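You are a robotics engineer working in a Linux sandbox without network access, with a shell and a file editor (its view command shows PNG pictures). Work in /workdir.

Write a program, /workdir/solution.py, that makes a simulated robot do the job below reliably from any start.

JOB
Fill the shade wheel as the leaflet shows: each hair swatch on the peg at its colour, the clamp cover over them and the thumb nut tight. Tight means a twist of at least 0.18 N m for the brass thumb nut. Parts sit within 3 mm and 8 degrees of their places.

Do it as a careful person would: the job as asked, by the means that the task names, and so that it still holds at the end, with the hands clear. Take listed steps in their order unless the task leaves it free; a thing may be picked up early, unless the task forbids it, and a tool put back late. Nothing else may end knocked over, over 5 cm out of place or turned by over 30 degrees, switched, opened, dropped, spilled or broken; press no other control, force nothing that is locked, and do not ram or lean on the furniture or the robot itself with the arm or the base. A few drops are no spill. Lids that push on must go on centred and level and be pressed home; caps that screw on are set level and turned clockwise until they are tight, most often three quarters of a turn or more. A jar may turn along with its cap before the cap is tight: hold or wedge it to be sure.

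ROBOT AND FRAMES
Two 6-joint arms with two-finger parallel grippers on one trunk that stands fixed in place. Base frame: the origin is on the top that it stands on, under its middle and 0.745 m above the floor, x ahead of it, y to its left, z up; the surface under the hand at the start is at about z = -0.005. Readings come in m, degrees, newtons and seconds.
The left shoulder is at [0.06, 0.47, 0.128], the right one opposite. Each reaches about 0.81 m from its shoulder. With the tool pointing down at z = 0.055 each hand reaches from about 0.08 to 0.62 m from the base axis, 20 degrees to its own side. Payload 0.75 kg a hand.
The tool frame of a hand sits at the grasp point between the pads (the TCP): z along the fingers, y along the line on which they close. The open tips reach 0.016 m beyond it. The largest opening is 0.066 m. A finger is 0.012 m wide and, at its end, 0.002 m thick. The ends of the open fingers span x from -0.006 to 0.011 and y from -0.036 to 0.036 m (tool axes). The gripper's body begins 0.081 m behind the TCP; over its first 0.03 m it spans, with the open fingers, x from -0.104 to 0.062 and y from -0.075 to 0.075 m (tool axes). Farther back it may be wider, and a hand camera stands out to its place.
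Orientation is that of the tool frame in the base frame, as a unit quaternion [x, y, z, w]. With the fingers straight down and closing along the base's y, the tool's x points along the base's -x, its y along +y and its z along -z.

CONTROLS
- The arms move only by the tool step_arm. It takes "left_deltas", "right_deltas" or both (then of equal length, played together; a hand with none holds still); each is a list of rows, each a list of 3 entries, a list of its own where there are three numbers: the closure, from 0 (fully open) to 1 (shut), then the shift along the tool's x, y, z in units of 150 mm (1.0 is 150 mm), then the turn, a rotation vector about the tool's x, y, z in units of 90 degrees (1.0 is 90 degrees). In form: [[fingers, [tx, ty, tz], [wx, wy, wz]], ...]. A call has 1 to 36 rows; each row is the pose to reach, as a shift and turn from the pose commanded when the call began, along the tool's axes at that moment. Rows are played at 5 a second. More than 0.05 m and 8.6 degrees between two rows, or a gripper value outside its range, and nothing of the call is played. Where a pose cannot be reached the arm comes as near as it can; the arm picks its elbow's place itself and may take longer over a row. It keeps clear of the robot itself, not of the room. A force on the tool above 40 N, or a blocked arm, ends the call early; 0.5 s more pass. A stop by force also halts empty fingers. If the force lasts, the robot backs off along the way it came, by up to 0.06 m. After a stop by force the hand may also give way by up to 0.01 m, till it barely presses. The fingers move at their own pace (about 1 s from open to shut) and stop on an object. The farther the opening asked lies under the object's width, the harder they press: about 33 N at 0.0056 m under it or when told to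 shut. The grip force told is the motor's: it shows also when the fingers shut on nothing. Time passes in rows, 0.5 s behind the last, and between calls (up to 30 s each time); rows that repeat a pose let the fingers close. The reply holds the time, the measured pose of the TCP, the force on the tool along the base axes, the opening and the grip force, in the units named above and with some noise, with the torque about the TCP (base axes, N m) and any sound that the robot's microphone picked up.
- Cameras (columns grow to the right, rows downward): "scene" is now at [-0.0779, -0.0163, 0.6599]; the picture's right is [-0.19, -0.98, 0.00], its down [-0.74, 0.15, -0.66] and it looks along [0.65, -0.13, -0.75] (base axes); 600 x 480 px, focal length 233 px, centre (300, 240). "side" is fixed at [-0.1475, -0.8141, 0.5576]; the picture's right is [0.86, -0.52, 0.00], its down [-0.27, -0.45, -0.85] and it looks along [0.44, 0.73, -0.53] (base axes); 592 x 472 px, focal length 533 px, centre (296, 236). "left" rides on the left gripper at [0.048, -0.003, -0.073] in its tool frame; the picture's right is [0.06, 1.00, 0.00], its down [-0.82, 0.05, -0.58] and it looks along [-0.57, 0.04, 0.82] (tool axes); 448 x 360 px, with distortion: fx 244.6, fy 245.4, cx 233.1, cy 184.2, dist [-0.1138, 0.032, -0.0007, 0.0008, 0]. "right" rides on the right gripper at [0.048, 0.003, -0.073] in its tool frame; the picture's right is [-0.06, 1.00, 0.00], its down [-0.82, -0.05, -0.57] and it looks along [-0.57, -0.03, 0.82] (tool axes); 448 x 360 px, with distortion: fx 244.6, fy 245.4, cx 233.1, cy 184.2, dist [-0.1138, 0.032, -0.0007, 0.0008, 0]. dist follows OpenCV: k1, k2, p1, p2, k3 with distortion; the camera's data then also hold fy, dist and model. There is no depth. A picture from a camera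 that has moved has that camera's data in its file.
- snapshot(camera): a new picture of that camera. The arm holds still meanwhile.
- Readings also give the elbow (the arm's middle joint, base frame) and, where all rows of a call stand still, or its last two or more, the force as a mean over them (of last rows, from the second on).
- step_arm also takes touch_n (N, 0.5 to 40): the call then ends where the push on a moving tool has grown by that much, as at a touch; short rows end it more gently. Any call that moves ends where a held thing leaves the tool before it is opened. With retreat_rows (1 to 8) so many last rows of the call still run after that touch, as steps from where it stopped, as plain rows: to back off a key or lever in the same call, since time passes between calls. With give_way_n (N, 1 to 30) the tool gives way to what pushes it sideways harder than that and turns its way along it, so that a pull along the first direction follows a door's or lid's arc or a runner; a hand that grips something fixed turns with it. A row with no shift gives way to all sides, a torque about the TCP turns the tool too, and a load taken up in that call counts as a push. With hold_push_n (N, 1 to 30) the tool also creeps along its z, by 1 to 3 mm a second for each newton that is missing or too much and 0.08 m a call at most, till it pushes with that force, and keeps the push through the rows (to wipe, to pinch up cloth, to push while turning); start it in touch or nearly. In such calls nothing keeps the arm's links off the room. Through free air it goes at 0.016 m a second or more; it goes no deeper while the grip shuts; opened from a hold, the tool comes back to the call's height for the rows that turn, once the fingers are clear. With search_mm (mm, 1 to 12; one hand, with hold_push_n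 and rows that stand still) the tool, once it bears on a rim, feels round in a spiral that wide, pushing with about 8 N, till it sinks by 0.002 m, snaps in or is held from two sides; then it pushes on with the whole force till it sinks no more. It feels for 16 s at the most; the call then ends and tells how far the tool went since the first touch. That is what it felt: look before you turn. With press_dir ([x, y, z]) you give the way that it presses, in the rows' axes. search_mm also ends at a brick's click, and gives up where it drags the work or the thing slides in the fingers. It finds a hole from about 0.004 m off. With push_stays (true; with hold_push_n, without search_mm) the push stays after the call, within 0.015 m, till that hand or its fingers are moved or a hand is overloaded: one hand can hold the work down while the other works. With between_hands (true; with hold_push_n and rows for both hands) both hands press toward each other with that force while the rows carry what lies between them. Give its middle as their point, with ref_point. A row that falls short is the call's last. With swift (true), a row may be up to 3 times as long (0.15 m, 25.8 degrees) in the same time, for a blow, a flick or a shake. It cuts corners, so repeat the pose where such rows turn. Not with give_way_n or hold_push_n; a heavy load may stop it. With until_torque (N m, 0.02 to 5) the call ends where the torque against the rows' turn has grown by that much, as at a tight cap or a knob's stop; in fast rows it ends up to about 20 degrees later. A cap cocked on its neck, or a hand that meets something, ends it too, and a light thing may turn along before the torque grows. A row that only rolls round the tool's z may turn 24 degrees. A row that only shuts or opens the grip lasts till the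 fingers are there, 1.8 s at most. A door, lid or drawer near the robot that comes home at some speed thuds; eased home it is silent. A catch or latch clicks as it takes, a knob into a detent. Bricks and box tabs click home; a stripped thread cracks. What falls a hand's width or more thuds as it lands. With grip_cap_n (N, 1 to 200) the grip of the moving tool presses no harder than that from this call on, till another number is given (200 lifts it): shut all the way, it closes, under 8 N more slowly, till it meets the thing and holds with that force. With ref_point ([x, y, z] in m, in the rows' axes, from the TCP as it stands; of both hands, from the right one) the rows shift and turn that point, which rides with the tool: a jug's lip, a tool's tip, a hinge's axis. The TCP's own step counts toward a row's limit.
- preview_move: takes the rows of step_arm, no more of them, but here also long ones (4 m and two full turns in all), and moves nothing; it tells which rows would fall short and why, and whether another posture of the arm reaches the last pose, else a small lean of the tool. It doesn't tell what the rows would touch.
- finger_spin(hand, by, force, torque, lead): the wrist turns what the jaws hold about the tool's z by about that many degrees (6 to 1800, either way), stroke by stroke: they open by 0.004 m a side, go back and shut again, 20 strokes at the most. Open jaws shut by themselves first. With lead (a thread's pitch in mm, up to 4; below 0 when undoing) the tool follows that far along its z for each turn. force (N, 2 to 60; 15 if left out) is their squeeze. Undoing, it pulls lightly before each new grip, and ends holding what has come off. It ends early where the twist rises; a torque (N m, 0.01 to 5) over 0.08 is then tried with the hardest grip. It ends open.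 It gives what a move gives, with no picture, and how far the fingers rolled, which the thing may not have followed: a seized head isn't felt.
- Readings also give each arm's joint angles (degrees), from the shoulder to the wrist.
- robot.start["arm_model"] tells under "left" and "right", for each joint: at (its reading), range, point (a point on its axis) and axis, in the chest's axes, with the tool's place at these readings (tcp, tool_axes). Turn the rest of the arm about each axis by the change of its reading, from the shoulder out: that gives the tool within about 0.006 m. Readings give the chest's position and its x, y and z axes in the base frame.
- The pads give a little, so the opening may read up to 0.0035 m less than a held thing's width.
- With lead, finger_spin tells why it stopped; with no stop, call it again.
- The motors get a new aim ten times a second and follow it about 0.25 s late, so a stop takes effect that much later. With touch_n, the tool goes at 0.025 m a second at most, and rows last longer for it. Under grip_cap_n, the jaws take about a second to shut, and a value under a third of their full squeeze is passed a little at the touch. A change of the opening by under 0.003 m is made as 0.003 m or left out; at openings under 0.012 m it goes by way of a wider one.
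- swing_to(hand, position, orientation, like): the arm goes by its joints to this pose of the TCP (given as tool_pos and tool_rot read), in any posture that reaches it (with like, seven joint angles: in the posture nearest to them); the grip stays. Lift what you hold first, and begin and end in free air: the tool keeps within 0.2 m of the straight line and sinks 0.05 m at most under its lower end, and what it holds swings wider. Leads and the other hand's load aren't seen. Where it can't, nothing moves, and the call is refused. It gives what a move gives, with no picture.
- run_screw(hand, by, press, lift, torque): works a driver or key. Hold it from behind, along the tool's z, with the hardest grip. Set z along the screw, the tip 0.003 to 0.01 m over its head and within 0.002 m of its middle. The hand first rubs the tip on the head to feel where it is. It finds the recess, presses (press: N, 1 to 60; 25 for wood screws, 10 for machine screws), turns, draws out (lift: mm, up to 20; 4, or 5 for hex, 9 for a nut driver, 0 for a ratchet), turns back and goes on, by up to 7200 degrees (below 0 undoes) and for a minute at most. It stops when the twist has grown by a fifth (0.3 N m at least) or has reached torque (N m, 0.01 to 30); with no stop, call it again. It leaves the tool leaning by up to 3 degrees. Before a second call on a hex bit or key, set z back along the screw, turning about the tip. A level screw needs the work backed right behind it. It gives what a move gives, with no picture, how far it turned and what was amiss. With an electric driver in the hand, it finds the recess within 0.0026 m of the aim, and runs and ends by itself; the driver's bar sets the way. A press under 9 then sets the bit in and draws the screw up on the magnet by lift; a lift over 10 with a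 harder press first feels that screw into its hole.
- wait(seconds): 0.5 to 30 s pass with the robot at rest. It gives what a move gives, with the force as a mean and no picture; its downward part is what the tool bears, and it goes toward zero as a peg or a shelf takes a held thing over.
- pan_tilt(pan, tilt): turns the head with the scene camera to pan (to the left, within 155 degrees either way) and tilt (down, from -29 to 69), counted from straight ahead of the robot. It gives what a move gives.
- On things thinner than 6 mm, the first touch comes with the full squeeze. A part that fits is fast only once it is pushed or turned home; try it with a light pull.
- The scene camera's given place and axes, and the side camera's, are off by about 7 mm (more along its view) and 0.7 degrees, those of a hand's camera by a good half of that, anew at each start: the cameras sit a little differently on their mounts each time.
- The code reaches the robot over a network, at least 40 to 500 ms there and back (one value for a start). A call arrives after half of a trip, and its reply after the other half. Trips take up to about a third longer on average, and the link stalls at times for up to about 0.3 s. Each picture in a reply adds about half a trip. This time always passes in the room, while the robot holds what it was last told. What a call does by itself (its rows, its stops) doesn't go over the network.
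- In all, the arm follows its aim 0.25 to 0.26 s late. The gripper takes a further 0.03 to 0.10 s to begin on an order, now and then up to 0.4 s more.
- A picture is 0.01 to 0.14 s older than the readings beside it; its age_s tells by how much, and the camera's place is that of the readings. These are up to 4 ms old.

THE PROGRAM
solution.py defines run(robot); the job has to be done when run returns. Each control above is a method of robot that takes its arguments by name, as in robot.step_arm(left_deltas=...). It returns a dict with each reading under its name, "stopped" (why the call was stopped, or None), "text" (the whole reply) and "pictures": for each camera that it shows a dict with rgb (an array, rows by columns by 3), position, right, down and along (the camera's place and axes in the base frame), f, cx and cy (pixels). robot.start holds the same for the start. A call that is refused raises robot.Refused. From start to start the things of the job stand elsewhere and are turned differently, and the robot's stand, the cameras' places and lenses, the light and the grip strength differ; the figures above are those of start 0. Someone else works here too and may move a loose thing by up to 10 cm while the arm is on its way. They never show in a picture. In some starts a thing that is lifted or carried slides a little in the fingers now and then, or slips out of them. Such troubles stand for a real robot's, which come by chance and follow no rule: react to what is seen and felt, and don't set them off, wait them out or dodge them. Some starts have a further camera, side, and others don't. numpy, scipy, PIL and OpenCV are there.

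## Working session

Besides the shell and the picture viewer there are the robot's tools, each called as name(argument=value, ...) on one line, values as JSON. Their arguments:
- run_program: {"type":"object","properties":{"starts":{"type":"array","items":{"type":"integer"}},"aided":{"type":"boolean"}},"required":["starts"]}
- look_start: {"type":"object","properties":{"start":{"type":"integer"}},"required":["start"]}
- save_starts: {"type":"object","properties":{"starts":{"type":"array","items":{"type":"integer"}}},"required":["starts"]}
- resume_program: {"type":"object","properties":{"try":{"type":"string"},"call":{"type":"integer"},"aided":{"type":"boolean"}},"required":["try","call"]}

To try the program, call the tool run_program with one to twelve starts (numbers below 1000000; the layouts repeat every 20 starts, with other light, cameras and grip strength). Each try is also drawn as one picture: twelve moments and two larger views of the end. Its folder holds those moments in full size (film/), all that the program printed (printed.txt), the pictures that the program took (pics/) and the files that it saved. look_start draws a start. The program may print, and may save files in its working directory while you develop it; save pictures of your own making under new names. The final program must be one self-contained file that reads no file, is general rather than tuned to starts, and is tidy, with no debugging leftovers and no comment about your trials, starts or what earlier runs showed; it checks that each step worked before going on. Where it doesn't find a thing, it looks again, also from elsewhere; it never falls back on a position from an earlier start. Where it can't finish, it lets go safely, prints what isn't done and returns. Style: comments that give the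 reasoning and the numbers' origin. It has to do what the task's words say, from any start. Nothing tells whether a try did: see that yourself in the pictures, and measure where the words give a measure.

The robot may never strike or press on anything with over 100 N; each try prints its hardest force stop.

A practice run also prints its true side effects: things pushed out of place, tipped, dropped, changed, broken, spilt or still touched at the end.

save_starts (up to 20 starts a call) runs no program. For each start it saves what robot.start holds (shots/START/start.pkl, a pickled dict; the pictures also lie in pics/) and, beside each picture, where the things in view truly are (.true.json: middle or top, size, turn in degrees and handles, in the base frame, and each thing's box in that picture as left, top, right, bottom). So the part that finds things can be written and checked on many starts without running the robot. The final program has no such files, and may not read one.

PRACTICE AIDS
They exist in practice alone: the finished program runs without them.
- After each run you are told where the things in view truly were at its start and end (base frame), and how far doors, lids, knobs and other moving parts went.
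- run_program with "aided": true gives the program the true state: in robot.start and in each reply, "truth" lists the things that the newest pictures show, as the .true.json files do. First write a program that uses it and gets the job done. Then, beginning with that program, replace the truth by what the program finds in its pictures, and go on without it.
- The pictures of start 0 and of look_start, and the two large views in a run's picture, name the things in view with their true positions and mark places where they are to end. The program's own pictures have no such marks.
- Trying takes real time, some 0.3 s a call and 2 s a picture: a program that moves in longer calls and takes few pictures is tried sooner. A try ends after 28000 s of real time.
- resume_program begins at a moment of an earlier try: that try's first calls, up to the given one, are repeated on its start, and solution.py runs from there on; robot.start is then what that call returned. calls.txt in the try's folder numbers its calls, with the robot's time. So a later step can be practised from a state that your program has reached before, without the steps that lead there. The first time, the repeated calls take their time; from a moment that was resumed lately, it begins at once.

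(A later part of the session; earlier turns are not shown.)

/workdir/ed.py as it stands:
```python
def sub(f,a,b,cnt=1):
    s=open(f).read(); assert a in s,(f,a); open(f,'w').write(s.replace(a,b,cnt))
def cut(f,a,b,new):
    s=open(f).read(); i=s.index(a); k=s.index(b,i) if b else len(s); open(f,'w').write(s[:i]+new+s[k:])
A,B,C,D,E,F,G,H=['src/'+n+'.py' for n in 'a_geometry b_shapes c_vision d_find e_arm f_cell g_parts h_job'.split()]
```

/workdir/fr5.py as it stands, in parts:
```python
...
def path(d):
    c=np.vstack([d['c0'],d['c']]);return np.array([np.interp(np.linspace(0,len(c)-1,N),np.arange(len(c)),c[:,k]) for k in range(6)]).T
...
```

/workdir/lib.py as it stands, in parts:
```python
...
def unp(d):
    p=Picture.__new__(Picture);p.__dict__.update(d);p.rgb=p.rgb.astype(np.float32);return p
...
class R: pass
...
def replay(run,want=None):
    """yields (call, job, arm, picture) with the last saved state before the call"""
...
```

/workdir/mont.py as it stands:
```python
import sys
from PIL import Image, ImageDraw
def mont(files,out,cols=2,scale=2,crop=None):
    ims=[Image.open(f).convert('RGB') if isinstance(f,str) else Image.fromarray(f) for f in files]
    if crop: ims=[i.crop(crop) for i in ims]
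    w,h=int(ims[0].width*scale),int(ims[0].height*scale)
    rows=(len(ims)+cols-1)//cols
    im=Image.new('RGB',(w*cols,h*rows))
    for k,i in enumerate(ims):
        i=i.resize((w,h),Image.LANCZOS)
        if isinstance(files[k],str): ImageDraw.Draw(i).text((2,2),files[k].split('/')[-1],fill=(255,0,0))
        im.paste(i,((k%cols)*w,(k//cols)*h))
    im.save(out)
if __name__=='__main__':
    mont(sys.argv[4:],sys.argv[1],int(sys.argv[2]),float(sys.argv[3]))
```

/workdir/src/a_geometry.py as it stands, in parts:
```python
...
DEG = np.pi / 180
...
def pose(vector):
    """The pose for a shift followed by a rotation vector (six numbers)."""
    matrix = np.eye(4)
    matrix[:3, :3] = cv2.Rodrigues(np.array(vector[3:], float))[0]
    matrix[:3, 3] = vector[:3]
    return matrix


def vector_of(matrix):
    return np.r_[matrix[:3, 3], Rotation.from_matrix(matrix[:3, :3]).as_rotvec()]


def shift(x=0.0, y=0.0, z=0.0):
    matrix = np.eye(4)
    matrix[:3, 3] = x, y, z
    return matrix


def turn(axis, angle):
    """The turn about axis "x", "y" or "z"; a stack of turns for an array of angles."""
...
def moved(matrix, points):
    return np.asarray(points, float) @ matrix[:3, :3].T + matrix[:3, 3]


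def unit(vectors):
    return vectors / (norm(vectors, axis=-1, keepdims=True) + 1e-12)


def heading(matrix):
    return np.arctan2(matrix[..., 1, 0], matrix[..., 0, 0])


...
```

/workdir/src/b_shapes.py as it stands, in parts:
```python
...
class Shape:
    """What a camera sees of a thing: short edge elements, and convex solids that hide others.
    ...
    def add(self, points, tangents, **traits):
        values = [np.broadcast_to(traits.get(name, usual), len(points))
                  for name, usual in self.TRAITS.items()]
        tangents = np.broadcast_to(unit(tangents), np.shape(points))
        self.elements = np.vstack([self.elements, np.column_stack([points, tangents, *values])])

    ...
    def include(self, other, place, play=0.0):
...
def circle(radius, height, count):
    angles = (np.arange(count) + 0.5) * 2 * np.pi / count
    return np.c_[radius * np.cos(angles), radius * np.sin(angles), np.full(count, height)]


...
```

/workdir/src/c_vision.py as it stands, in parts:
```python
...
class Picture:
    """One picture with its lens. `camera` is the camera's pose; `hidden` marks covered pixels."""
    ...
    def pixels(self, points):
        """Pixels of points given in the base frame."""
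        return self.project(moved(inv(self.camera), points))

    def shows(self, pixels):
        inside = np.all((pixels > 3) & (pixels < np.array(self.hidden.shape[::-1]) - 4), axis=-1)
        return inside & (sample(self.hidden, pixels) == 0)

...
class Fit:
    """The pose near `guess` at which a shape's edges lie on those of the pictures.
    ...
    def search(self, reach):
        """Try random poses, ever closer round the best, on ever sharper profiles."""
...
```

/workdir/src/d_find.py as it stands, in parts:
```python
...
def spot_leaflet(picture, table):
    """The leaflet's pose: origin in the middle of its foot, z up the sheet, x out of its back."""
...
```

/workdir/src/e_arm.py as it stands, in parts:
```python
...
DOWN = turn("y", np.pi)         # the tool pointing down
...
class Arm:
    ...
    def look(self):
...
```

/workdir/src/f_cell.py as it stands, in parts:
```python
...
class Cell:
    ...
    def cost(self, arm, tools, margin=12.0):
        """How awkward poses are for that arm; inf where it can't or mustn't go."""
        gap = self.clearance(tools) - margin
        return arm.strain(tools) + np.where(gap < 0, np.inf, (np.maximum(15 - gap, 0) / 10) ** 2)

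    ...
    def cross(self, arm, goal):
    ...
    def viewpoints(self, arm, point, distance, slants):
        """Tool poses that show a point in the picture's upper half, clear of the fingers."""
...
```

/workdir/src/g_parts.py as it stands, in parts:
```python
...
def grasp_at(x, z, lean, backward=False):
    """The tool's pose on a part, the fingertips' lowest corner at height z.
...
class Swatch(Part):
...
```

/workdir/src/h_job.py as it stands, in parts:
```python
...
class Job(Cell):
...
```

```bash
cd /workdir && cat > cov.py <<'E'
from lib import *
import json,sys
def truth(s):
    T={}
    for f in glob.glob('shots/%d/pics/*.true.json'%s):
        d=json.load(open(f))
        for t in d.get('things',d): T[t['name']]=t
    return T
def setup(s):
    r=R();r.start=pickle.load(open('shots/%d/start.pkl'%s,'rb'));r.Refused=KeyError
    j=Job(r);T=truth(s);w=T['shade wheel stand']
    j.wheel=shift(w['centre'][0]*1000,w['centre'][1]*1000,w['foot_top_z'][0]*1000+43)
    j.leaflet=spot_leaflet(Picture(r.start['pictures']['scene']),-5)[0]
    return r,j,T
def view(j,r,point):
    arm=min(j.arms,key=lambda a:norm(point-a.shoulder))
    tools=j.viewpoints(arm,point,310,(0,15,30,45))
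    slant=np.arccos(unit((tools@arm.mount)[:,:3,3]-point)[:,2])
    costs=j.cost(arm,tools,20)+(slant/(25*DEG))**2+2*abs(heading(tools@DOWN))
    costs[tools[:,2,3]<j.table+130]=np.inf
    if not np.isfinite(costs.min()): return None
    r.snapshot=lambda camera:r.start
    p=arm.look();p.camera=tools[costs.argmin()]@arm.mount;return p
def corners(t):
    c=np.array(t['centre'])*1000;s=np.array(t['size'])*500
    if 'swatch' in t['name']: pts=[(x*s[0],y*s[1],0) for x in np.linspace(-1,1,7) for y in(-1,1)]
    else: pts=circle(s[0],0,12)
    return moved(shift(*c)@turn('z',t['yaw']*DEG),pts)
if __name__=='__main__':
    allp=[]
    for s in range(20):
        T=truth(s);P_=[t for n,t in T.items() if 'swatch' in n or 'cover' in n or 'nut' in n]
        c=np.array([t['centre'] for t in P_])*1000
        sw=np.array([t['centre'] for t in P_ if 'swatch' in t['name']])*1000
        print(s,len(P_),np.array(T['shade wheel stand']['centre'][:2])*1000,'sw x',sw[:,0].min(),sw[:,0].max(),'|y|',abs(sw[:,1]).min(),abs(sw[:,1]).max(),[ (t['centre'][:2]) for t in P_ if 'swatch' not in t['name']])
E
python3 cov.py
```

```text
0 14 [273.00 -68.00] sw x 242.0 300.0 |y| 119.0 506.0 [[0.407, 0.176], [0.381, -0.336]]
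1 14 [352.00 -15.00] sw x 238.0 335.0 |y| 162.0 421.0 [[0.419, 0.183], [0.38, -0.24]]
2 14 [261.00 -65.00] sw x 252.0 331.0 |y| 132.0 476.0 [[0.413, 0.173], [0.392, -0.3]]
3 14 [ 309.00 -118.00] sw x 244.0 334.0 |y| 120.0 508.0 [[0.415, 0.119], [0.397, -0.292]]
4 14 [292.00 -49.00] sw x 203.0 309.0 |y| 115.0 463.0 [[0.349, 0.198], [0.379, -0.228]]
5 14 [353.00 -14.00] sw x 233.0 348.0 |y| 143.0 456.0 [[0.369, 0.196], [0.418, -0.207]]
6 14 [260.00  42.00] sw x 191.0 309.0 |y| 125.0 486.0 [[0.384, 0.261], [0.332, -0.231]]
7 14 [347.00 -13.00] sw x 240.0 347.0 |y| 153.0 464.0 [[0.393, 0.256], [0.403, -0.304]]
8 14 [317.00 -13.00] sw x 239.0 316.0 |y| 184.0 441.0 [[0.363, 0.252], [0.387, -0.223]]
9 14 [301.00  55.00] sw x 217.0 328.0 |y| 103.0 505.0 [[0.429, 0.313], [0.364, -0.186]]
10 14 [315.00  13.00] sw x 212.0 251.0 |y| 186.0 438.0 [[0.34, 0.237], [0.342, -0.223]]
11 14 [360.00 -78.00] sw x 283.0 299.0 |y| 137.0 474.0 [[0.409, 0.155], [0.377, -0.318]]
12 14 [323.00  30.00] sw x 168.0 316.0 |y| 122.0 502.0 [[0.383, 0.278], [0.309, -0.171]]
13 14 [299.00 -14.00] sw x 239.0 313.0 |y| 162.0 449.0 [[0.372, 0.192], [0.414, -0.204]]
14 14 [265.00 -26.00] sw x 252.0 296.0 |y| 137.0 451.0 [[0.391, 0.215], [0.382, -0.242]]
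15 14 [279.00 -40.00] sw x 234.0 316.0 |y| 150.0 473.0 [[0.354, 0.213], [0.428, -0.248]]
16 14 [256.00 -28.00] sw x 215.0 231.0 |y| 148.0 464.0 [[0.357, 0.216], [0.33, -0.294]]
17 14 [305.00  16.00] sw x 253.0 284.0 |y| 137.0 487.0 [[0.387, 0.284], [0.408, -0.157]]
18 14 [272.00 -44.00] sw x 255.0 298.0 |y| 120.0 469.0 [[0.395, 0.199], [0.4, -0.246]]
19 14 [340.00 -25.00] sw x 258.0 298.0 |y| 140.0 452.0 [[0.41, 0.2], [0.399, -0.239]]
```

```bash
cd /workdir && cat > cov2.py <<'E'
from cov import *
S={'old':None,
 'a':[(320,290),(390,330),(260,330),(330,400),(200,250),(450,250),(290,150),(150,110),(480,110)],
 'b':[(300,300),(400,300),(250,400),(350,400),(200,250),(450,250),(330,150),(150,100),(500,100),(150,450),(450,450)],
 'c':[(300,320),(400,260),(250,320),(350,380),(200,200),(450,380),(300,130),(500,200),(200,440),(130,100)]}
rng=np.random.default_rng(0)
res={k:[[],[]] for k in S}
for s in range(20):
    r,j,T=setup(s)
    P_=[t for n,t in T.items() if 'swatch' in n or 'cover' in n or 'nut' in n]
    M=[]
    for t in P_*6:
        a=rng.uniform(0,6.28);d=rng.uniform(.04,.1);c=np.add(t['centre'],(d*np.cos(a),d*np.sin(a),0))
        if norm(c[:2]*1000-j.wheel[:2,3])>140: M.append(dict(t,centre=c,yaw=t['yaw']+rng.uniform(-30,30)))
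    for k,pts in S.items():
        pts=[(x,sd*y) for x,y in pts for sd in(-1,1)] if pts else [j.wheel[:2,3]+(x,sd*y) for x,y in ((20, 310), (100, 380), (-90, 400), (-140, 110), (130, 110)) for sd in(-1,1)]
        V=[view(j,r,np.r_[p,j.table]) for p in pts]
        for q,L in enumerate((P_,M)):
            for t in L:
                ok=[i for i,p in enumerate(V) if p and p.shows(p.pixels(corners(t))).mean()>.85]
                res[k][q].append((ok[0]//2 if ok else 99,len(ok)))
for k in S:
    for q in(0,1):
        a=np.array(res[k][q]);print(k,q,'first',[round(np.mean(a[:,0]<=i),3) for i in range(11)],'n>=2',np.mean(a[:,1]>=2).round(3))
E
python3 cov2.py | sed 's/np.float64//g'
```

```text
old 0 first [(0.564), (0.65), (0.836), (0.9), (0.9), (0.9), (0.9), (0.9), (0.9), (0.9), (0.9)] n>=2 0.536
old 1 first [(0.541), (0.635), (0.865), (0.932), (0.932), (0.932), (0.932), (0.932), (0.932), (0.932), (0.932)] n>=2 0.568
a 0 first [(0.704), (0.746), (0.954), (0.954), (0.996), (1.0), (1.0), (1.0), (1.0), (1.0), (1.0)] n>=2 0.986
a 1 first [(0.571), (0.679), (0.881), (0.885), (0.99), (0.993), (0.993), (0.996), (0.996), (0.996), (0.996)] n>=2 0.924
b 0 first [(0.786), (0.861), (0.95), (0.954), (0.989), (0.993), (0.993), (1.0), (1.0), (1.0), (1.0)] n>=2 0.982
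b 1 first [(0.601), (0.724), (0.862), (0.884), (0.98), (0.982), (0.986), (0.998), (0.998), (0.999), (0.999)] n>=2 0.966
c 0 first [(0.757), (0.861), (0.957), (0.979), (1.0), (1.0), (1.0), (1.0), (1.0), (1.0), (1.0)] n>=2 0.996
c 1 first [(0.593), (0.707), (0.87), (0.913), (0.99), (0.992), (0.994), (0.994), (0.997), (0.999), (0.999)] n>=2 0.986
```

```bash
cd /workdir && python3 - <<'E'
import glob,re
n=0
for f in sorted(glob.glob('runs/01[89]*/notes.txt')+glob.glob('runs/020*/notes.txt')):
    g='';first=False
    for l in open(f):
        if '  grasp' in l: g=l.split('grasp')[1].strip()
        if 'relocate' in l: first=True
        if '] held' in l:
            n+=1
            t=l.split(']')[-1].split();s,a,b=float(t[0]),int(t[1]),int(t[2])
            if b>a+2 or s<.65: print(f[5:16],g,'FIRST' if first else '',l.strip().replace('held',''))
            first=False
print(n)
E
cat hv.py
```

```text
018_start21 right (5, False)  [85 123s]  [ 0.07 -0.06  1.28  0.22  1.03 -0.24] 0.93 32 37 10.80
018_start21 right (5, False)  [291 325s]  [ 0.12 -0.08  0.92  0.04  0.73  0.02] 0.93 35 38 10.80
018_start21 right 0 FIRST [418 448s]  [ 0.39  0.57 -1.67 -0.45  2.40 -0.00] 0.89 29 34 30.20
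018_start22 right (5, False) FIRST [113 164s]  [-0.06  0.61  1.88 -0.15  0.60 -1.08] 0.89 30 33 10.80
018_start22 right (5, False)  [419 543s]  [-0.13  0.04  0.61  0.20  0.48 -0.06] 0.97 32 36 10.80
019_start23 right (5, False)  [43 90s]  [ 0.62 -0.12 -0.81 -0.01 -0.09 -0.07] 0.86 32 36 11.00
019_start23 right (5, False)  [70 126s]  [-0.86  0.03  2.75 -0.09  4.48 -0.05] 0.74 25 29 11.00
019_start23 right (5, False)  [99 169s]  [-1.16 -0.55  3.51  0.19  4.66  0.86] 0.90 31 37 11.00
019_start23 left (25, False)  [247 374s]  [ 0.35  0.17  2.17 -0.13  4.73 -0.18] 0.86 31 36 11.00
019_start25 right (-20, False)  [48 79s]  [-1.60  0.07  1.99 -0.11  0.87 -0.03] 0.79 31 34 10.90
019_start25 right (15, False)  [337 390s]  [ 0.27 -0.04  4.33 -0.10  5.20  0.11] 0.86 33 38 10.90
019_start25 left (5, False)  [420 477s]  [-0.03  0.09  1.77  0.05  1.23 -0.08] 0.83 32 35 10.90
019_start25 right 0  [513 569s]  [-0.31 -0.02 -3.64  0.06  3.85 -0.00] 0.85 18 29 30.40
019_start27 right (-20, False) FIRST [40 73s]  [-0.20  0.70  0.25 -0.34  0.33 -1.13] 0.86 32 36 10.80
019_start27 left (-20, False)  [216 250s]  [-0.53 -0.06  0.79  0.09  0.76  0.08] 0.82 30 33 10.80
019_start27 left (5, False)  [420 447s]  [-0.12  0.07 -0.36 -0.03 -0.36 -0.01] 0.92 31 34 10.80
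020_start24 right (5, False)  [44 79s]  [ 0.32 -0.01  0.25 -0.04  0.56 -0.31] 0.89 30 34 10.80
020_start24 left (5, False)  [176 228s]  [-0.11 -0.39  1.54  0.22  4.88  0.77] 0.68 26 30 10.80
020_start24 right (-5, False)  [289 353s]  [ 0.02 -0.02 -0.41 -0.16  0.72 -0.06] 0.89 37 40 10.80
020_start31 right (-10, False)  [381 436s]  [-1.65  0.10  1.91 -0.05  0.63  0.23] 0.81 29 34 10.60
020_start36 right (-10, False)  [258 309s]  [-0.06 -0.12 -0.07  0.12  0.03 -0.41] 0.52 22 22 11.00
020_start36 right (-10, False)  [260 310s]  [-2.09  0.56  3.77 -0.11  1.44  0.26] 0.84 25 36 11.00
020_start36 right (-10, False)  [266 315s]  [-0.46  0.02  1.12 -0.15  1.02  0.03] 0.74 28 31 11.00
020_start36 right (-10, False)  [294 344s]  [-1.50  0.33  2.60 -0.39  1.44 -0.23] 0.81 30 35 11.00
652
from lib import *
import re
def at(shape,c):
    s=Shape();s.include(shape,shift(*-c));return s
c=np.array([28.5,0,0]);S=at(Swatch.shape,c)
for run,calls in(('runs/020_start36',(254,258,260,264,288,292,294,300,304,308)),('runs/020_start31',(375,379,381,385)),('runs/019_start25',(42,46,48,53))):
    N=open(run+'/notes.txt').read();hs=[int(x) for x in re.findall(r'\[(\d+) \d+s\] held',N)]
    for i,j,a,p in replay(run,[h for h in hs if min(abs(h-np.array(calls)))<3]):
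        lean=[int(l) for n,l in re.findall(r'\[(\d+) \d+s\]   grasp \w+ \((-?\d+)',N) if int(n)<i][-1]
        g=inv(grasp_at(28.5,1.3,lean));o=[]
        for pitch in(0,5,10):
            f=max((Fit(S,[p],g@shift(*c)@shift(z=z)@turn('y',pitch*DEG),(1.5,.7,1.5,DEG,1.5*DEG,DEG),a.mount) for z in(0,1.5)),key=lambda f:f.count)
            v=vector_of(inv(g@shift(*c))@f.pose)/U;o+=[np.round(v[[0,2,4]],1).tolist(),f.count,'|']
        print(run[-2:],i,lean,*o,np.sqrt(np.diag(inv(f.information)))[[0,2,4]]/U[[0,2,4]])
```

```bash
cd /workdir && p(){ awk -v a=$2 -v b=$3 '{n=substr($1,2)+0; if(n>=a&&n<=b)print substr($0,1,120)}' runs/$1/notes.txt; echo; }; p 019_start23 60 80; p 019_start23 89 108; p 020_start24 166 186; p 019_start25 327 346
```

```text
[60 111s] relocate [ 0.41  0.25  1.20  0.00 -0.01 -0.17] 1.00 61 61 0.13 9.51
[62 113s] relocate [-0.21 -0.03  0.47 -0.00  0.04 -0.02] 0.99 121 121 0.63 9.98
[63 115s]    at 11.70 [0.20 0.29 0.18] [1.70 0.50 7.30] 222.45
[66 118s] held [-0.32  0.18 -0.15 -0.21  0.34 -0.10] 0.88 37 37 11.00
[70 126s] held [-0.86  0.03  2.75 -0.09  4.48 -0.05] 0.74 25 29 11.00
[70 126s] wheel [ 0.23  0.13  0.02  0.04  0.01 -0.01] [0.98] 144
[72 128s] held [ 0.57  0.03  0.03 -0.03  0.52 -0.23] 0.84 32 32 11.00
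[72 128s] wheel [-0.23  0.05  0.19 -0.03 -0.00 -0.00] [0.98] 132
[73 130s]    at 50.49 [0.44 0.36 0.62] [2.90 1.50 6.80] 389.49
[74 131s]    at 44.49 [-0.19 -0.52  0.62] [0.70 2.40 6.80] 388.41
[75 131s] held [ 0.06 -0.02 -0.05 -0.19  0.03  0.10] 0.88 37 37 11.00
[75 131s] wheel [-0.13  0.02  0.20  0.03  0.03 -0.02] [0.98] 129
[75 131s] THREAD [-0.37 -0.02  2.85 -0.21  0.32 -0.44]
[76 133s]    at 41.46 [-0.16 -0.58 -0.64] [1.50 2.50 9.70] 387.47
[80 137s] wheel [ 0.12 -0.19  0.17  0.03 -0.02  0.01] [1.0] 143
[80 137s] SEATED orange swatch [-0.39 -0.16  0.05  0.03  0.63 -0.45] 0.95 54

[89 152s] relocate [-0.56 -0.27  0.10 -0.02  0.11  0.21] 0.97 59 59 0.60 9.12
[91 155s] relocate [-0.03  0.21 -0.32  0.01  0.02 -0.09] 0.96 117 117 0.31 8.80
[92 157s]    at 10.51 [-0.36 -0.23 -0.69] [ 3.30 -1.70  7.20] 369.51
[95 160s] held [ 0.47  0.44  0.12 -0.11  0.28 -0.71] 0.95 35 35 11.00
[99 169s] held [-1.16 -0.55  3.51  0.19  4.66  0.86] 0.90 31 37 11.00
[100 171s]    at 3.29 [-1.22  0.18 -2.16] [ 2.60 -4.00  9.30] 462.89
[103 175s] plan yellow swatch 0.00 0.00 0.00
[103 175s]   grasp right (5, False)
[108 185s] relocate [-1.23 -2.63 -0.49  0.01  0.02  0.91] 1.00 61 61 0.57 -2.70

[166 215s] relocate [-0.02 -0.26 -1.06 -0.04  0.07  0.17] 0.98 56 56 0.97 4.15
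[168 217s] relocate [-0.04  0.01  0.11  0.02  0.09 -0.11] 0.97 111 111 0.46 4.27
[169 218s]    at 5.93 [-0.22 -0.38 -0.47] [ 1.50 -0.90  8.60] 209.71
[172 220s] held [-0.06  0.36  0.15 -0.04  0.59 -0.46] 0.95 35 34 11.10
[176 228s] held [-0.11 -0.39  1.54  0.22  4.88  0.77] 0.68 26 30 10.80
[176 228s] wheel [ 1.89 -0.37  0.42  0.08  0.01 -0.03] [0.98] 166
[178 230s] held [-0.38  0.08  0.31  0.03 -0.22 -0.11] 0.74 32 33 10.80
[178 230s] wheel [0.13 0.11 0.36 0.01 0.02 0.01] [0.96] 184
[179 231s]    at 45.80 [ 0.05  0.33 -0.60] [ 1.90 -4.90  6.90] 525.95
[180 232s]    at 39.80 [ 0.11 -0.00 -1.01] [ 1.80 -4.70  7.10] 524.22
[181 232s] held [ 0.23  0.08  0.01  0.10  0.29 -0.10] 0.91 40 40 10.80
[181 232s] wheel [ 0.09 -0.36  0.37  0.02 -0.04 -0.01] [0.98] 167
[181 232s] THREAD [ 0.04 -0.09  4.53  0.03  0.17 -0.15]
[182 233s]    at 36.79 [-0.26  0.08 -1.04] [ 1.70 -5.70  6.60] 523.73
[186 237s] wheel [-0.06  0.48  0.32  0.07 -0.01  0.03] [0.98] 180
[186 237s] SEATED teal swatch [ 0.00  0.21  0.91  0.21  0.91 -0.15] 1.00 57
[186 237s] plan blue swatch 0.85 0.00 0.37
[186 237s]   grasp left (10, False)

[328 377s] relocate [-0.12 -0.11  0.31  0.00  0.09  0.02] 0.86 105 105 2.05 -0.07
[329 379s]    at 2.47 [ 1.08  0.13 -1.50] [-0.20  3.60  6.00] 440.02
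[330 380s]    at 2.47 [-0.15 -0.37 -0.58] [-2.10 -7.20  4.90] 439.82
[333 382s] held [-0.38  0.39 -0.09 -0.01 -0.15  0.16] 0.81 34 32 10.90
[337 390s] held [ 0.27 -0.04  4.33 -0.10  5.20  0.11] 0.86 33 38 10.90
[337 390s] wheel [-0.03 -0.06  0.07 -0.05 -0.14 -0.11] [0.9] 176
[339 392s] held [-0.04  0.02 -0.13 -0.11 -0.12 -0.07] 0.91 40 40 10.90
[339 392s] wheel [-0.12 -0.25 -0.03 -0.02 -0.09  0.01] [0.93] 129
[340 393s]    at 54.14 [-0.17 -0.76  0.30] [-0.20  3.20  5.40] 458.02
[341 394s]    at 54.14 [-0.59  0.54  1.06] [ 8.40 15.80 -3.60] 457.57
[342 395s]    at 54.14 [-0.74  0.21 -1.05] [ 1.10  1.20 -5.50] 459.23
[343 396s]    at 54.14 [-1.76  0.05 -0.83] [3.40 4.30 4.70] 459.06
[344 396s]    at 54.14 [-0.87  0.53 -0.03] [ 5.40  8.10 -5.00] 458.11
[345 398s]    at 48.14 [-0.32  0.72 -1.42] [1.60 2.20 7.00] 455.70
[346 398s]    at 48.14 [-0.55  0.43 -0.42] [-1.90 -5.90  4.90] 455.76
```

```bash
cd /workdir && df -h /workdir /tmp | tail -2; nproc; cat > hs.py <<'E'
from lib import *
import re
seqs=[]
for run in sorted(glob.glob('runs/019_*')+glob.glob('runs/020_*')):
    if not os.path.isdir(run): continue
    calls={};g=None;new=True
    for l in open(run+'/notes.txt'):
        m=re.search(r'   grasp \w+ \((-?\d+), (\w+)',l)
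        if '] plan' in l: g=None;name=l.split()[3]
        if m and g is None: g=(int(m[1]),m[2]=='True')
        if 'relocate' in l: new=True
        if '] held' in l and g:
            if new: seqs.append(dict(run=run[5:],name=name,way=g,pics=[]));new=False
            calls[int(l[1:].split()[0])]=seqs[-1]
    for i,j,a,p in replay(run,calls):
        d=dict(p.__dict__);d['rgb']=p.rgb.astype(np.uint8);calls[i]['pics'].append((i,d));calls[i]['mount']=a.mount
pickle.dump(seqs,open('/tmp/held.pkl','wb'));print(len(seqs))
E
python3 hs.py
cat > hs2.py <<'E'
from lib import *
import sys,copy
seqs=pickle.load(open('/tmp/held.pkl','rb'))
def variant(play,hplay,margin=2,st=.8,pivot=0):
    S=Shape();S.include(Swatch.shape,shift(-pivot));e=S.elements
    e[:44,-1]=play;e[48:60,-1]=hplay
    def f(p,held,mount):
        still,slid=(Fit(S,[p],held@shift(pivot),sp,mount) for sp in((st,.7,st,DEG,1.6*DEG,DEG),(2 if pivot else 4,.7,2 if pivot else 4,DEG,8*DEG,DEG)))
        fit=slid if slid.count>still.count+margin else still
        return fit.pose@shift(-pivot),fit.support
    return f
def ev(name,f):
    D=[];sup=[];bad=[]
    for s in seqs:
        held=inv(grasp_at(28.5,1.3,*s['way']));h0=None
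        for i,d in s['pics']:
            p=unp(d)
            if h0 is None: held,su=f(p,held,s['mount'])
            held,su=f(p,held,s['mount']);sup.append(su)
            if h0 is None: h0=held;continue
            v=vector_of(shift(-28.5)@inv(h0)@held@shift(28.5))/U;D.append(v)
            if np.hypot(v[0],v[2])>1.6: bad.append('%s/%d(%.1f %.1f %.0f)'%(s['run'][-2:],i,v[0],v[2],v[4]))
    D=np.array(D);print(name,'rms',np.sqrt((D**2).mean(0)),'sup',np.percentile(sup,[0,1,10,50]),len(bad),' '.join(bad[:14]),flush=True)
if __name__=='__main__':
    for a in eval(sys.argv[1]): ev(a,variant(*a))
E
time python3 hs2.py "[(.1,.1),(.2,.1),(.2,.2),(.3,.2),(.2,.2,2,.5,28.5)]"
```

```text
/dev/vda        252G  3.8G   78G   5% /
/dev/vda        252G  3.8G   78G   5% /
2
116
(0.1, 0.1) rms [0.37 0.09 0.52 0.27 1.68 0.24] sup [0.52 0.67 0.77 0.88] 12 23/99(-1.2 1.1 5) 25/337(0.2 1.8 5) 25/339(0.1 1.6 5) 29/249(-1.9 2.8 2) 24/286(-0.2 2.2 -2) 31/381(-1.4 1.2 1) 31/389(-1.5 1.2 4) 31/392(-1.4 1.2 5) 36/260(-0.8 2.6 -2) 36/294(-1.5 1.9 1) 36/301(-1.6 1.9 1) 36/303(-1.5 2.0 1)
(0.2, 0.1) rms [0.30 0.07 0.42 0.22 1.61 0.22] sup [0.60 0.67 0.82 0.91] 4 25/337(0.2 1.6 5) 24/308(-1.6 1.7 3) 24/310(-0.8 1.8 3) 36/260(-0.4 2.1 -2)
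(0.2, 0.2) rms [0.34 0.08 0.47 0.22 1.57 0.23] sup [0.67 0.75 0.84 0.93] 8 27/222(-1.9 1.6 3) 24/71(-1.0 1.8 1) 31/387(-1.8 1.5 5) 31/389(-1.8 1.6 5) 31/392(-1.6 1.5 5) 36/260(-0.4 2.2 -2) 36/264(-1.1 1.3 6) 36/266(-1.1 1.2 6)
(0.3, 0.2) rms [0.26 0.07 0.39 0.19 1.48 0.21] sup [0.71 0.79 0.87 0.95] 2 24/176(0.0 -1.6 4) 31/381(-1.3 1.2 1)
(0.2, 0.2, 2, 0.5, 28.5) rms [0.35 0.07 0.47 0.22 1.66 0.22] sup [0.67 0.75 0.84 0.93] 11 29/249(-1.7 2.5 1) 24/284(-1.2 2.1 1) 27/351(0.6 1.5 2) 31/381(-1.3 1.1 1) 31/387(-1.3 1.0 4) 31/389(-1.5 1.2 4) 31/392(-1.3 1.2 5) 36/260(-1.9 2.5 1) 36/264(-1.3 1.6 6) 36/266(-1.3 1.7 6) 36/268(-1.3 1.5 6)
real	0m58.334s
user	0m58.142s
sys	0m0.191s
```

```bash
cd /workdir && python3 - <<'E'
from ed import *
sub('hs2.py',"if np.hypot(v[0],v[2])>1.6:","if np.hypot(v[0],v[2])>1.6 or (s['run'][-2:],i) in(('23',70),('23',72),('23',99),('23',247),('25',337),('24',176),('24',178)):")
E
python3 hs2.py "[(.3,.1),(.3,.15),(.3,.2)]" & python3 hs2.py "[(.4,.1),(.4,.2),(.3,.1,2,.5)]"; wait
```

```text
(0.4, 0.1) rms [0.28 0.07 0.47 0.17 1.50 0.22] sup [0.71 0.76 0.86 0.95] 10 23/70(0.2 -1.6 3) 23/72(-0.0 -1.1 4) 23/99(0.1 -1.3 3) 23/247(0.1 -0.9 3) 25/337(-0.2 -0.7 2) 27/329(0.6 1.5 3) 24/176(0.2 -1.7 4) 24/178(-0.1 -1.2 4) 27/349(0.6 1.5 2) 36/260(-0.6 2.3 -2)
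(0.3, 0.1) rms [0.30 0.07 0.44 0.20 1.55 0.22] sup [0.71 0.75 0.84 0.93] 10 23/70(-1.1 0.8 5) 23/72(-0.4 0.4 5) 23/99(0.1 -1.3 3) 23/247(0.0 -1.0 3) 25/337(-0.2 -0.7 2) 24/176(0.1 -1.6 4) 24/178(-0.2 -1.1 4) 24/308(-1.6 1.7 3) 24/310(-0.8 1.6 3) 31/381(-1.3 1.2 1)
(0.4, 0.2) rms [0.30 0.06 0.45 0.17 1.51 0.21] sup [0.74 0.80 0.88 0.95] 14 23/70(0.2 -1.6 3) 23/72(0.0 -1.2 4) 23/99(0.1 -1.3 3) 23/247(0.0 -1.1 3) 25/337(-0.2 -0.4 2) 27/222(-1.5 1.3 3) 27/224(-1.5 1.2 3) 27/229(-1.4 1.2 3) 29/249(-1.8 2.6 1) 29/251(-0.8 1.9 1) 24/176(0.1 -1.7 4) 24/178(-0.1 -1.2 4) 27/349(0.6 1.5 3) 27/351(0.6 1.5 2)
(0.3, 0.15) rms [0.32 0.07 0.46 0.19 1.48 0.22] sup [0.71 0.78 0.86 0.95] 12 23/70(0.3 -1.5 3) 23/72(0.1 -1.2 4) 23/99(0.1 -1.3 3) 23/247(0.0 -1.0 3) 25/337(-0.2 -0.6 2) 24/176(0.1 -1.6 4) 24/178(-0.2 -1.1 4) 24/314(0.7 -1.5 2) 31/381(-1.3 1.2 1) 36/260(-2.6 3.6 2) 36/264(-1.4 1.7 6) 36/266(-1.2 1.2 6)
(0.3, 0.1, 2, 0.5) rms [0.27 0.07 0.45 0.20 1.52 0.22] sup [0.70 0.75 0.85 0.93] 14 23/70(0.3 -1.5 3) 23/72(0.1 -1.4 3) 23/99(0.1 -1.3 3) 23/247(0.2 -0.3 4) 25/337(-0.2 -0.8 2) 27/329(0.6 1.5 2) 24/176(0.1 -1.7 4) 24/178(-0.1 -1.4 4) 24/308(-1.6 1.8 3) 27/104(1.0 -1.6 -1) 27/107(0.9 -1.5 -1) 27/349(0.6 1.5 3) 27/351(0.6 1.6 2) 36/260(-0.5 2.3 -2)
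(0.3, 0.2) rms [0.26 0.07 0.39 0.19 1.48 0.21] sup [0.71 0.79 0.87 0.95] 8 23/70(0.3 -1.6 3) 23/72(0.1 -1.2 4) 23/99(0.1 -1.3 3) 23/247(0.0 -1.0 3) 25/337(-0.2 -0.6 2) 24/176(0.0 -1.6 4) 24/178(-0.2 -1.2 4) 31/381(-1.3 1.2 1)
```

```bash
cd /workdir && python3 - <<'E'
from ed import *
sub('hs2.py',"pivot=0):","pivot=0,pit=1.6):")
sub('hs2.py',"DEG,1.6*DEG,DEG),(2 if pivot else 4,.7,2 if pivot else 4,","DEG,pit*DEG,DEG),(3,.7,3,")
E
python3 hs2.py "[(.2,.15,7,.3,28.5,4),(.3,.15,5,.3,28.5,4),(.1,.1,8,.3,28.5,4)]" & python3 hs2.py "[(.2,.15,7,.5,28.5,3),(.3,.2,5,.5,28.5,3),(.25,.1,5,.2,28.5,3)]"; wait
```

```text
(0.2, 0.15, 7, 0.3, 28.5, 4) rms [0.26 0.07 0.30 0.22 1.66 0.21] sup [0.64 0.71 0.83 0.93] 12 23/70(-0.1 -0.1 5) 23/72(-0.2 -0.2 5) 23/99(-0.3 -0.1 4) 23/247(0.2 -0.1 5) 25/337(-0.0 0.1 4) 24/176(-0.3 -0.2 5) 24/178(-0.4 -0.3 5) 36/260(-2.4 3.3 2) 36/264(-1.2 1.3 6) 36/266(-1.2 1.3 6) 36/268(-1.2 1.2 6) 36/273(-1.3 1.0 9)
(0.2, 0.15, 7, 0.5, 28.5, 3) rms [0.29 0.07 0.36 0.22 1.66 0.22] sup [0.64 0.74 0.83 0.93] 10 23/70(-0.7 0.0 4) 23/72(-0.3 0.1 5) 23/99(-0.4 -0.2 4) 23/247(0.3 -0.1 5) 25/337(-0.2 -0.2 3) 24/176(-0.2 -0.4 5) 24/178(-0.3 -0.6 5) 36/260(-2.3 3.1 2) 36/264(-1.2 1.3 6) 36/266(-1.1 1.2 6)
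(0.3, 0.2, 5, 0.5, 28.5, 3) rms [0.23 0.07 0.27 0.19 1.61 0.22] sup [0.71 0.78 0.87 0.95] 7 23/70(-0.2 -0.3 5) 23/72(-0.2 -0.3 5) 23/99(-0.3 -0.2 4) 23/247(0.3 -0.1 5) 25/337(-0.2 -0.1 3) 24/176(-0.3 -0.5 5) 24/178(-0.4 -0.5 5)
(0.3, 0.15, 5, 0.3, 28.5, 4) rms [0.18 0.06 0.17 0.20 1.60 0.21] sup [0.68 0.75 0.85 0.95] 7 23/70(-0.1 -0.1 5) 23/72(-0.2 -0.2 5) 23/99(-0.3 -0.2 4) 23/247(0.2 -0.1 5) 25/337(-0.0 0.0 3) 24/176(-0.3 -0.2 5) 24/178(-0.4 -0.3 5)
(0.25, 0.1, 5, 0.2, 28.5, 3) rms [0.25 0.08 0.38 0.21 1.70 0.22] sup [0.63 0.69 0.81 0.93] 11 23/70(-0.1 -0.1 5) 23/72(-0.2 -0.1 5) 23/99(-0.2 -0.1 4) 23/247(0.2 -0.0 5) 23/301(-0.5 2.9 2) 23/303(-0.1 2.9 3) 23/306(0.0 2.9 3) 25/337(0.0 0.0 3) 24/176(-0.2 -0.1 5) 24/178(-0.4 -0.2 5) 36/260(-2.6 3.6 2)
(0.1, 0.1, 8, 0.3, 28.5, 4) rms [0.30 0.09 0.40 0.25 1.72 0.22] sup [0.59 0.64 0.74 0.88] 12 23/70(-0.1 -0.1 5) 23/72(-0.2 -0.1 5) 23/99(-0.3 -0.1 4) 23/247(0.3 -0.1 5) 25/337(-0.0 0.2 4) 24/176(-0.3 -0.2 5) 24/178(-0.6 -0.3 5) 36/260(-2.1 2.8 1) 36/264(-1.9 2.8 7) 36/266(-1.9 2.7 7) 36/268(-1.8 2.6 7) 36/273(-1.9 2.4 10)
```

```bash
cd /workdir && cat > hs3.py <<'E'
from hs2 import *
for a in eval(sys.argv[1]):
  f=variant(*a);rng=np.random.default_rng(0)
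  for d in(1,2,3,5,8):
    E_=[]
    for s in seqs[::2]:
        held=inv(grasp_at(28.5,1.3,*s['way']));ps=[unp(x) for i,x in s['pics'][:3]]
        if len(ps)<3: continue
        for p in (ps[0],ps[0],ps[1],ps[2]): held,su=f(p,held,s['mount'])
        t=rng.uniform(0,6.28);h=held@shift(d*np.cos(t),0,d*np.sin(t))
        h,s1=f(ps[1],h,s['mount']);h,su=f(ps[2],h,s['mount'])
        E_.append((abs((inv(held)@h)[0,3]),abs((inv(held)@h)[2,3]),min(su,s1)))
    E_=np.array(E_);print(a,d,'x',np.percentile(E_[:,0],[50,90,100]),'z',np.percentile(E_[:,1],[50,90,100]),'sup',E_[:,2].min().round(2),flush=True)
E
python3 hs3.py "[(.3,.15,5,.3,28.5,4)]" >/tmp/o1 & python3 hs3.py "[(.1,.1),(.3,.15,3,.4,28.5,4)]"; wait; cat /tmp/o1
```

```text
(0.1, 0.1) 1 x [0.03 0.15 1.38] z [0.13 0.51 2.36] sup 0.52
(0.1, 0.1) 2 x [0.05 0.27 1.34] z [0.37 0.89 2.26] sup 0.54
(0.1, 0.1) 3 x [0.06 0.37 0.84] z [0.41 1.06 1.76] sup 0.6
(0.1, 0.1) 5 x [0.06 0.44 1.70] z [0.29 1.62 3.11] sup 0.6
(0.1, 0.1) 8 x [0.04 0.27 1.24] z [0.26 0.93 1.63] sup 0.54
(0.3, 0.15, 3, 0.4, 28.5, 4) 1 x [0.11 0.43 0.71] z [0.47 0.90 2.32] sup 0.69
(0.3, 0.15, 3, 0.4, 28.5, 4) 2 x [0.16 0.74 2.19] z [0.79 1.73 4.48] sup 0.71
(0.3, 0.15, 3, 0.4, 28.5, 4) 3 x [0.05 0.37 1.67] z [0.24 1.20 3.75] sup 0.71
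(0.3, 0.15, 3, 0.4, 28.5, 4) 5 x [0.08 0.42 2.54] z [0.37 1.39 5.56] sup 0.52
(0.3, 0.15, 3, 0.4, 28.5, 4) 8 x [0.10 0.35 6.01] z [0.36 1.38 5.01] sup 0.65
(0.3, 0.15, 5, 0.3, 28.5, 4) 1 x [0.14 0.48 0.77] z [0.63 1.10 2.28] sup 0.67
(0.3, 0.15, 5, 0.3, 28.5, 4) 2 x [0.13 0.87 1.98] z [0.72 2.09 3.79] sup 0.66
(0.3, 0.15, 5, 0.3, 28.5, 4) 3 x [0.09 0.52 2.28] z [0.41 2.42 4.05] sup 0.57
(0.3, 0.15, 5, 0.3, 28.5, 4) 5 x [0.10 0.54 2.73] z [0.45 2.19 5.80] sup 0.4
(0.3, 0.15, 5, 0.3, 28.5, 4) 8 x [0.12 0.58 6.06] z [0.41 1.97 5.17] sup 0.55
```

```bash
cd /workdir && python3 hs3.py "[(.2,.1,4,.4,28.5,4),(.25,.12,3,.4,28.5,4)]" >/tmp/o1 & python3 hs2.py "[(.2,.1,4,.4,28.5,4),(.25,.12,3,.4,28.5,4),(.3,.1,3,.4,28.5,4)]"; wait; cat /tmp/o1
```

```text
(0.2, 0.1, 4, 0.4, 28.5, 4) rms [0.31 0.07 0.38 0.23 1.69 0.22] sup [0.61 0.69 0.81 0.91] 13 23/70(-0.7 -0.0 4) 23/72(-0.3 0.1 5) 23/99(-0.3 -0.2 4) 23/247(0.2 -0.1 5) 25/337(-0.1 0.0 3) 24/176(-0.3 -0.3 5) 24/178(-0.4 -0.4 5) 27/349(0.7 1.6 3) 27/351(0.6 1.6 2) 27/354(0.6 1.6 2) 31/381(-1.3 1.1 1) 31/387(-1.4 1.0 4) 36/260(-2.3 3.1 2)
(0.25, 0.12, 3, 0.4, 28.5, 4) rms [0.28 0.07 0.42 0.21 1.67 0.22] sup [0.63 0.73 0.83 0.93] 16 23/70(-0.6 -0.1 4) 23/72(-0.3 -0.0 5) 23/99(-0.3 -0.2 4) 23/247(0.2 -0.1 5) 23/301(-0.9 2.4 1) 23/303(-0.3 2.3 2) 25/337(-0.1 -0.1 3) 27/329(0.7 1.7 3) 27/331(0.7 1.7 3) 27/338(0.7 1.7 3) 27/340(0.7 1.7 3) 27/343(0.6 1.6 2) 24/176(-0.3 -0.3 5) 24/178(-0.4 -0.4 5)
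(0.3, 0.1, 3, 0.4, 28.5, 4) rms [0.27 0.06 0.36 0.20 1.65 0.22] sup [0.71 0.76 0.84 0.93] 13 23/70(-0.1 -0.2 5) 23/72(-0.2 -0.3 5) 23/99(-0.3 -0.2 4) 23/247(0.2 -0.1 5) 25/337(-0.1 -0.1 3) 27/329(0.7 1.8 3) 27/331(0.7 1.8 3) 27/338(0.7 1.8 3) 27/340(0.7 1.7 3) 27/343(0.6 1.7 2) 24/176(-0.3 -0.3 5) 24/178(-0.4 -0.4 5) 36/260(-2.2 3.0 2)
(0.2, 0.1, 4, 0.4, 28.5, 4) 1 x [0.10 0.36 1.21] z [0.45 0.86 2.10] sup 0.5
(0.2, 0.1, 4, 0.4, 28.5, 4) 2 x [0.14 0.71 0.83] z [0.85 1.69 2.32] sup 0.62
(0.2, 0.1, 4, 0.4, 28.5, 4) 3 x [0.08 0.53 1.23] z [0.38 2.62 3.66] sup 0.6
(0.2, 0.1, 4, 0.4, 28.5, 4) 5 x [0.07 0.31 1.82] z [0.26 1.47 2.18] sup 0.36
(0.2, 0.1, 4, 0.4, 28.5, 4) 8 x [0.12 0.47 6.04] z [0.39 2.13 4.70] sup 0.59
(0.25, 0.12, 3, 0.4, 28.5, 4) 1 x [0.11 0.40 0.61] z [0.44 1.10 2.08] sup 0.57
(0.25, 0.12, 3, 0.4, 28.5, 4) 2 x [0.15 0.70 0.88] z [0.75 1.59 2.57] sup 0.66
(0.25, 0.12, 3, 0.4, 28.5, 4) 3 x [0.07 0.47 0.72] z [0.27 1.84 3.36] sup 0.64
(0.25, 0.12, 3, 0.4, 28.5, 4) 5 x [0.07 0.46 1.88] z [0.31 1.79 2.86] sup 0.38
(0.25, 0.12, 3, 0.4, 28.5, 4) 8 x [0.10 0.49 6.03] z [0.37 1.54 4.91] sup 0.65
```

```bash
cd /workdir && python3 - <<'E'
from ed import *
sub('hs2.py',"fit=slid if slid.count>still.count+margin else still","across=norm(np.cross(unit((still.pose-mount)[:3,3]-still.pose[:3,0]*pivot),((slid.pose-still.pose)@shift(-pivot))[:3,3]));fit=slid if slid.count>still.count+(margin if across<.7 else 0) else still")
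sub('hs2.py',"(3,.7,3,","(4,.7,4,")
E
python3 hs3.py "[(.3,.15,5,.4,28.5,4)]" >/tmp/o1 & python3 hs2.py "[(.3,.15,5,.4,28.5,4),(.3,.15,4,.4,28.5,4)]"; wait; cat /tmp/o1
```

```text
(0.3, 0.15, 5, 0.4, 28.5, 4) rms [0.23 0.06 0.31 0.20 1.62 0.22] sup [0.70 0.76 0.86 0.95] 11 23/70(-0.1 -0.2 5) 23/72(-0.2 -0.3 5) 23/99(-0.3 -0.2 4) 23/247(0.2 -0.1 5) 25/337(-0.1 -0.1 3) 29/110(-1.0 1.9 1) 29/112(-0.3 1.8 2) 29/116(-0.2 1.6 2) 29/249(-1.8 2.6 2) 24/176(-0.3 -0.3 5) 24/178(-0.4 -0.4 5)
(0.3, 0.15, 4, 0.4, 28.5, 4) rms [0.24 0.06 0.31 0.20 1.63 0.22] sup [0.70 0.76 0.86 0.95] 11 23/70(-0.1 -0.2 5) 23/72(-0.2 -0.3 5) 23/99(-0.3 -0.2 4) 23/247(0.2 -0.1 5) 25/337(-0.1 -0.1 3) 29/110(-1.0 1.9 1) 29/112(-0.3 1.8 2) 29/116(-0.2 1.6 2) 29/249(-1.8 2.6 2) 24/176(-0.3 -0.3 5) 24/178(-0.4 -0.4 5)
(0.3, 0.15, 5, 0.4, 28.5, 4) 1 x [0.10 0.43 0.71] z [0.47 0.90 2.32] sup 0.69
(0.3, 0.15, 5, 0.4, 28.5, 4) 2 x [0.18 0.75 2.11] z [0.96 1.83 4.30] sup 0.71
(0.3, 0.15, 5, 0.4, 28.5, 4) 3 x [0.10 0.69 2.29] z [0.46 3.23 4.77] sup 0.62
(0.3, 0.15, 5, 0.4, 28.5, 4) 5 x [0.06 0.58 2.61] z [0.33 2.15 5.41] sup 0.52
(0.3, 0.15, 5, 0.4, 28.5, 4) 8 x [0.07 0.48 1.40] z [0.32 1.78 2.84] sup 0.59
```

```bash
cd /workdir && python3 - <<'E'
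from ed import *
sub('hs2.py',"(margin if across<.7 else 0)","margin")
sub('hs2.py',"e[:44,-1]=play;e[48:60,-1]=hplay","e[:,-1]+=play-.1")
E
python3 hs3.py "[(.25,0,5,.35,28.5,4),(.3,0,4,.35,28.5,4)]" >/tmp/o1 & python3 hs2.py "[(.25,0,5,.35,28.5,4),(.3,0,4,.35,28.5,4),(.3,0,2,.35,28.5,4),(.3,0,3,.5,28.5,4)]"; wait; cat /tmp/o1
```

```text
(0.25, 0, 5, 0.35, 28.5, 4) rms [0.20 0.07 0.22 0.18 1.63 0.21] sup [0.71 0.77 0.86 0.95] 7 23/70(-0.1 -0.1 5) 23/72(-0.2 -0.2 5) 23/99(-0.3 -0.2 4) 23/247(0.3 -0.0 5) 25/337(-0.1 0.1 3) 24/176(-0.3 -0.2 5) 24/178(-0.4 -0.3 5)
(0.3, 0, 4, 0.35, 28.5, 4) rms [0.18 0.06 0.20 0.17 1.62 0.21] sup [0.76 0.78 0.88 0.95] 7 23/70(-0.1 -0.1 5) 23/72(-0.2 -0.2 5) 23/99(-0.3 -0.2 4) 23/247(0.3 -0.0 5) 25/337(-0.1 0.0 3) 24/176(-0.3 -0.2 5) 24/178(-0.4 -0.3 5)
(0.3, 0, 2, 0.35, 28.5, 4) rms [0.21 0.06 0.26 0.17 1.62 0.21] sup [0.76 0.79 0.88 0.95] 9 23/70(-0.1 -0.1 5) 23/72(-0.2 -0.2 5) 23/99(-0.3 -0.2 4) 23/247(0.3 -0.0 5) 25/337(-0.1 0.0 3) 29/249(-1.7 2.5 2) 29/380(-1.4 1.9 1) 24/176(-0.3 -0.2 5) 24/178(-0.4 -0.3 5)
(0.3, 0, 3, 0.5, 28.5, 4) rms [0.21 0.06 0.26 0.16 1.64 0.21] sup [0.77 0.81 0.88 0.95] 7 23/70(-0.1 -0.2 5) 23/72(-0.2 -0.2 5) 23/99(-0.3 -0.2 4) 23/247(0.3 -0.0 5) 25/337(-0.2 -0.0 3) 24/176(-0.3 -0.4 5) 24/178(-0.4 -0.5 5)
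(0.25, 0, 5, 0.35, 28.5, 4) 1 x [0.12 0.46 0.62] z [0.56 1.14 2.06] sup 0.71
(0.25, 0, 5, 0.35, 28.5, 4) 2 x [0.21 0.69 1.01] z [1.13 2.06 2.68] sup 0.67
(0.25, 0, 5, 0.35, 28.5, 4) 3 x [0.12 0.63 1.88] z [0.41 3.52 3.92] sup 0.59
(0.25, 0, 5, 0.35, 28.5, 4) 5 x [0.09 0.61 1.97] z [0.35 2.34 5.81] sup 0.66
(0.25, 0, 5, 0.35, 28.5, 4) 8 x [0.10 0.54 1.20] z [0.41 2.13 2.58] sup 0.62
(0.3, 0, 4, 0.35, 28.5, 4) 1 x [0.13 0.48 0.65] z [0.58 1.14 2.14] sup 0.69
(0.3, 0, 4, 0.35, 28.5, 4) 2 x [0.18 0.78 1.03] z [1.10 2.02 2.80] sup 0.71
(0.3, 0, 4, 0.35, 28.5, 4) 3 x [0.12 0.69 2.02] z [0.49 2.84 3.89] sup 0.63
(0.3, 0, 4, 0.35, 28.5, 4) 5 x [0.11 0.64 1.82] z [0.45 2.00 4.01] sup 0.64
(0.3, 0, 4, 0.35, 28.5, 4) 8 x [0.12 0.57 1.23] z [0.50 1.96 2.77] sup 0.63
```

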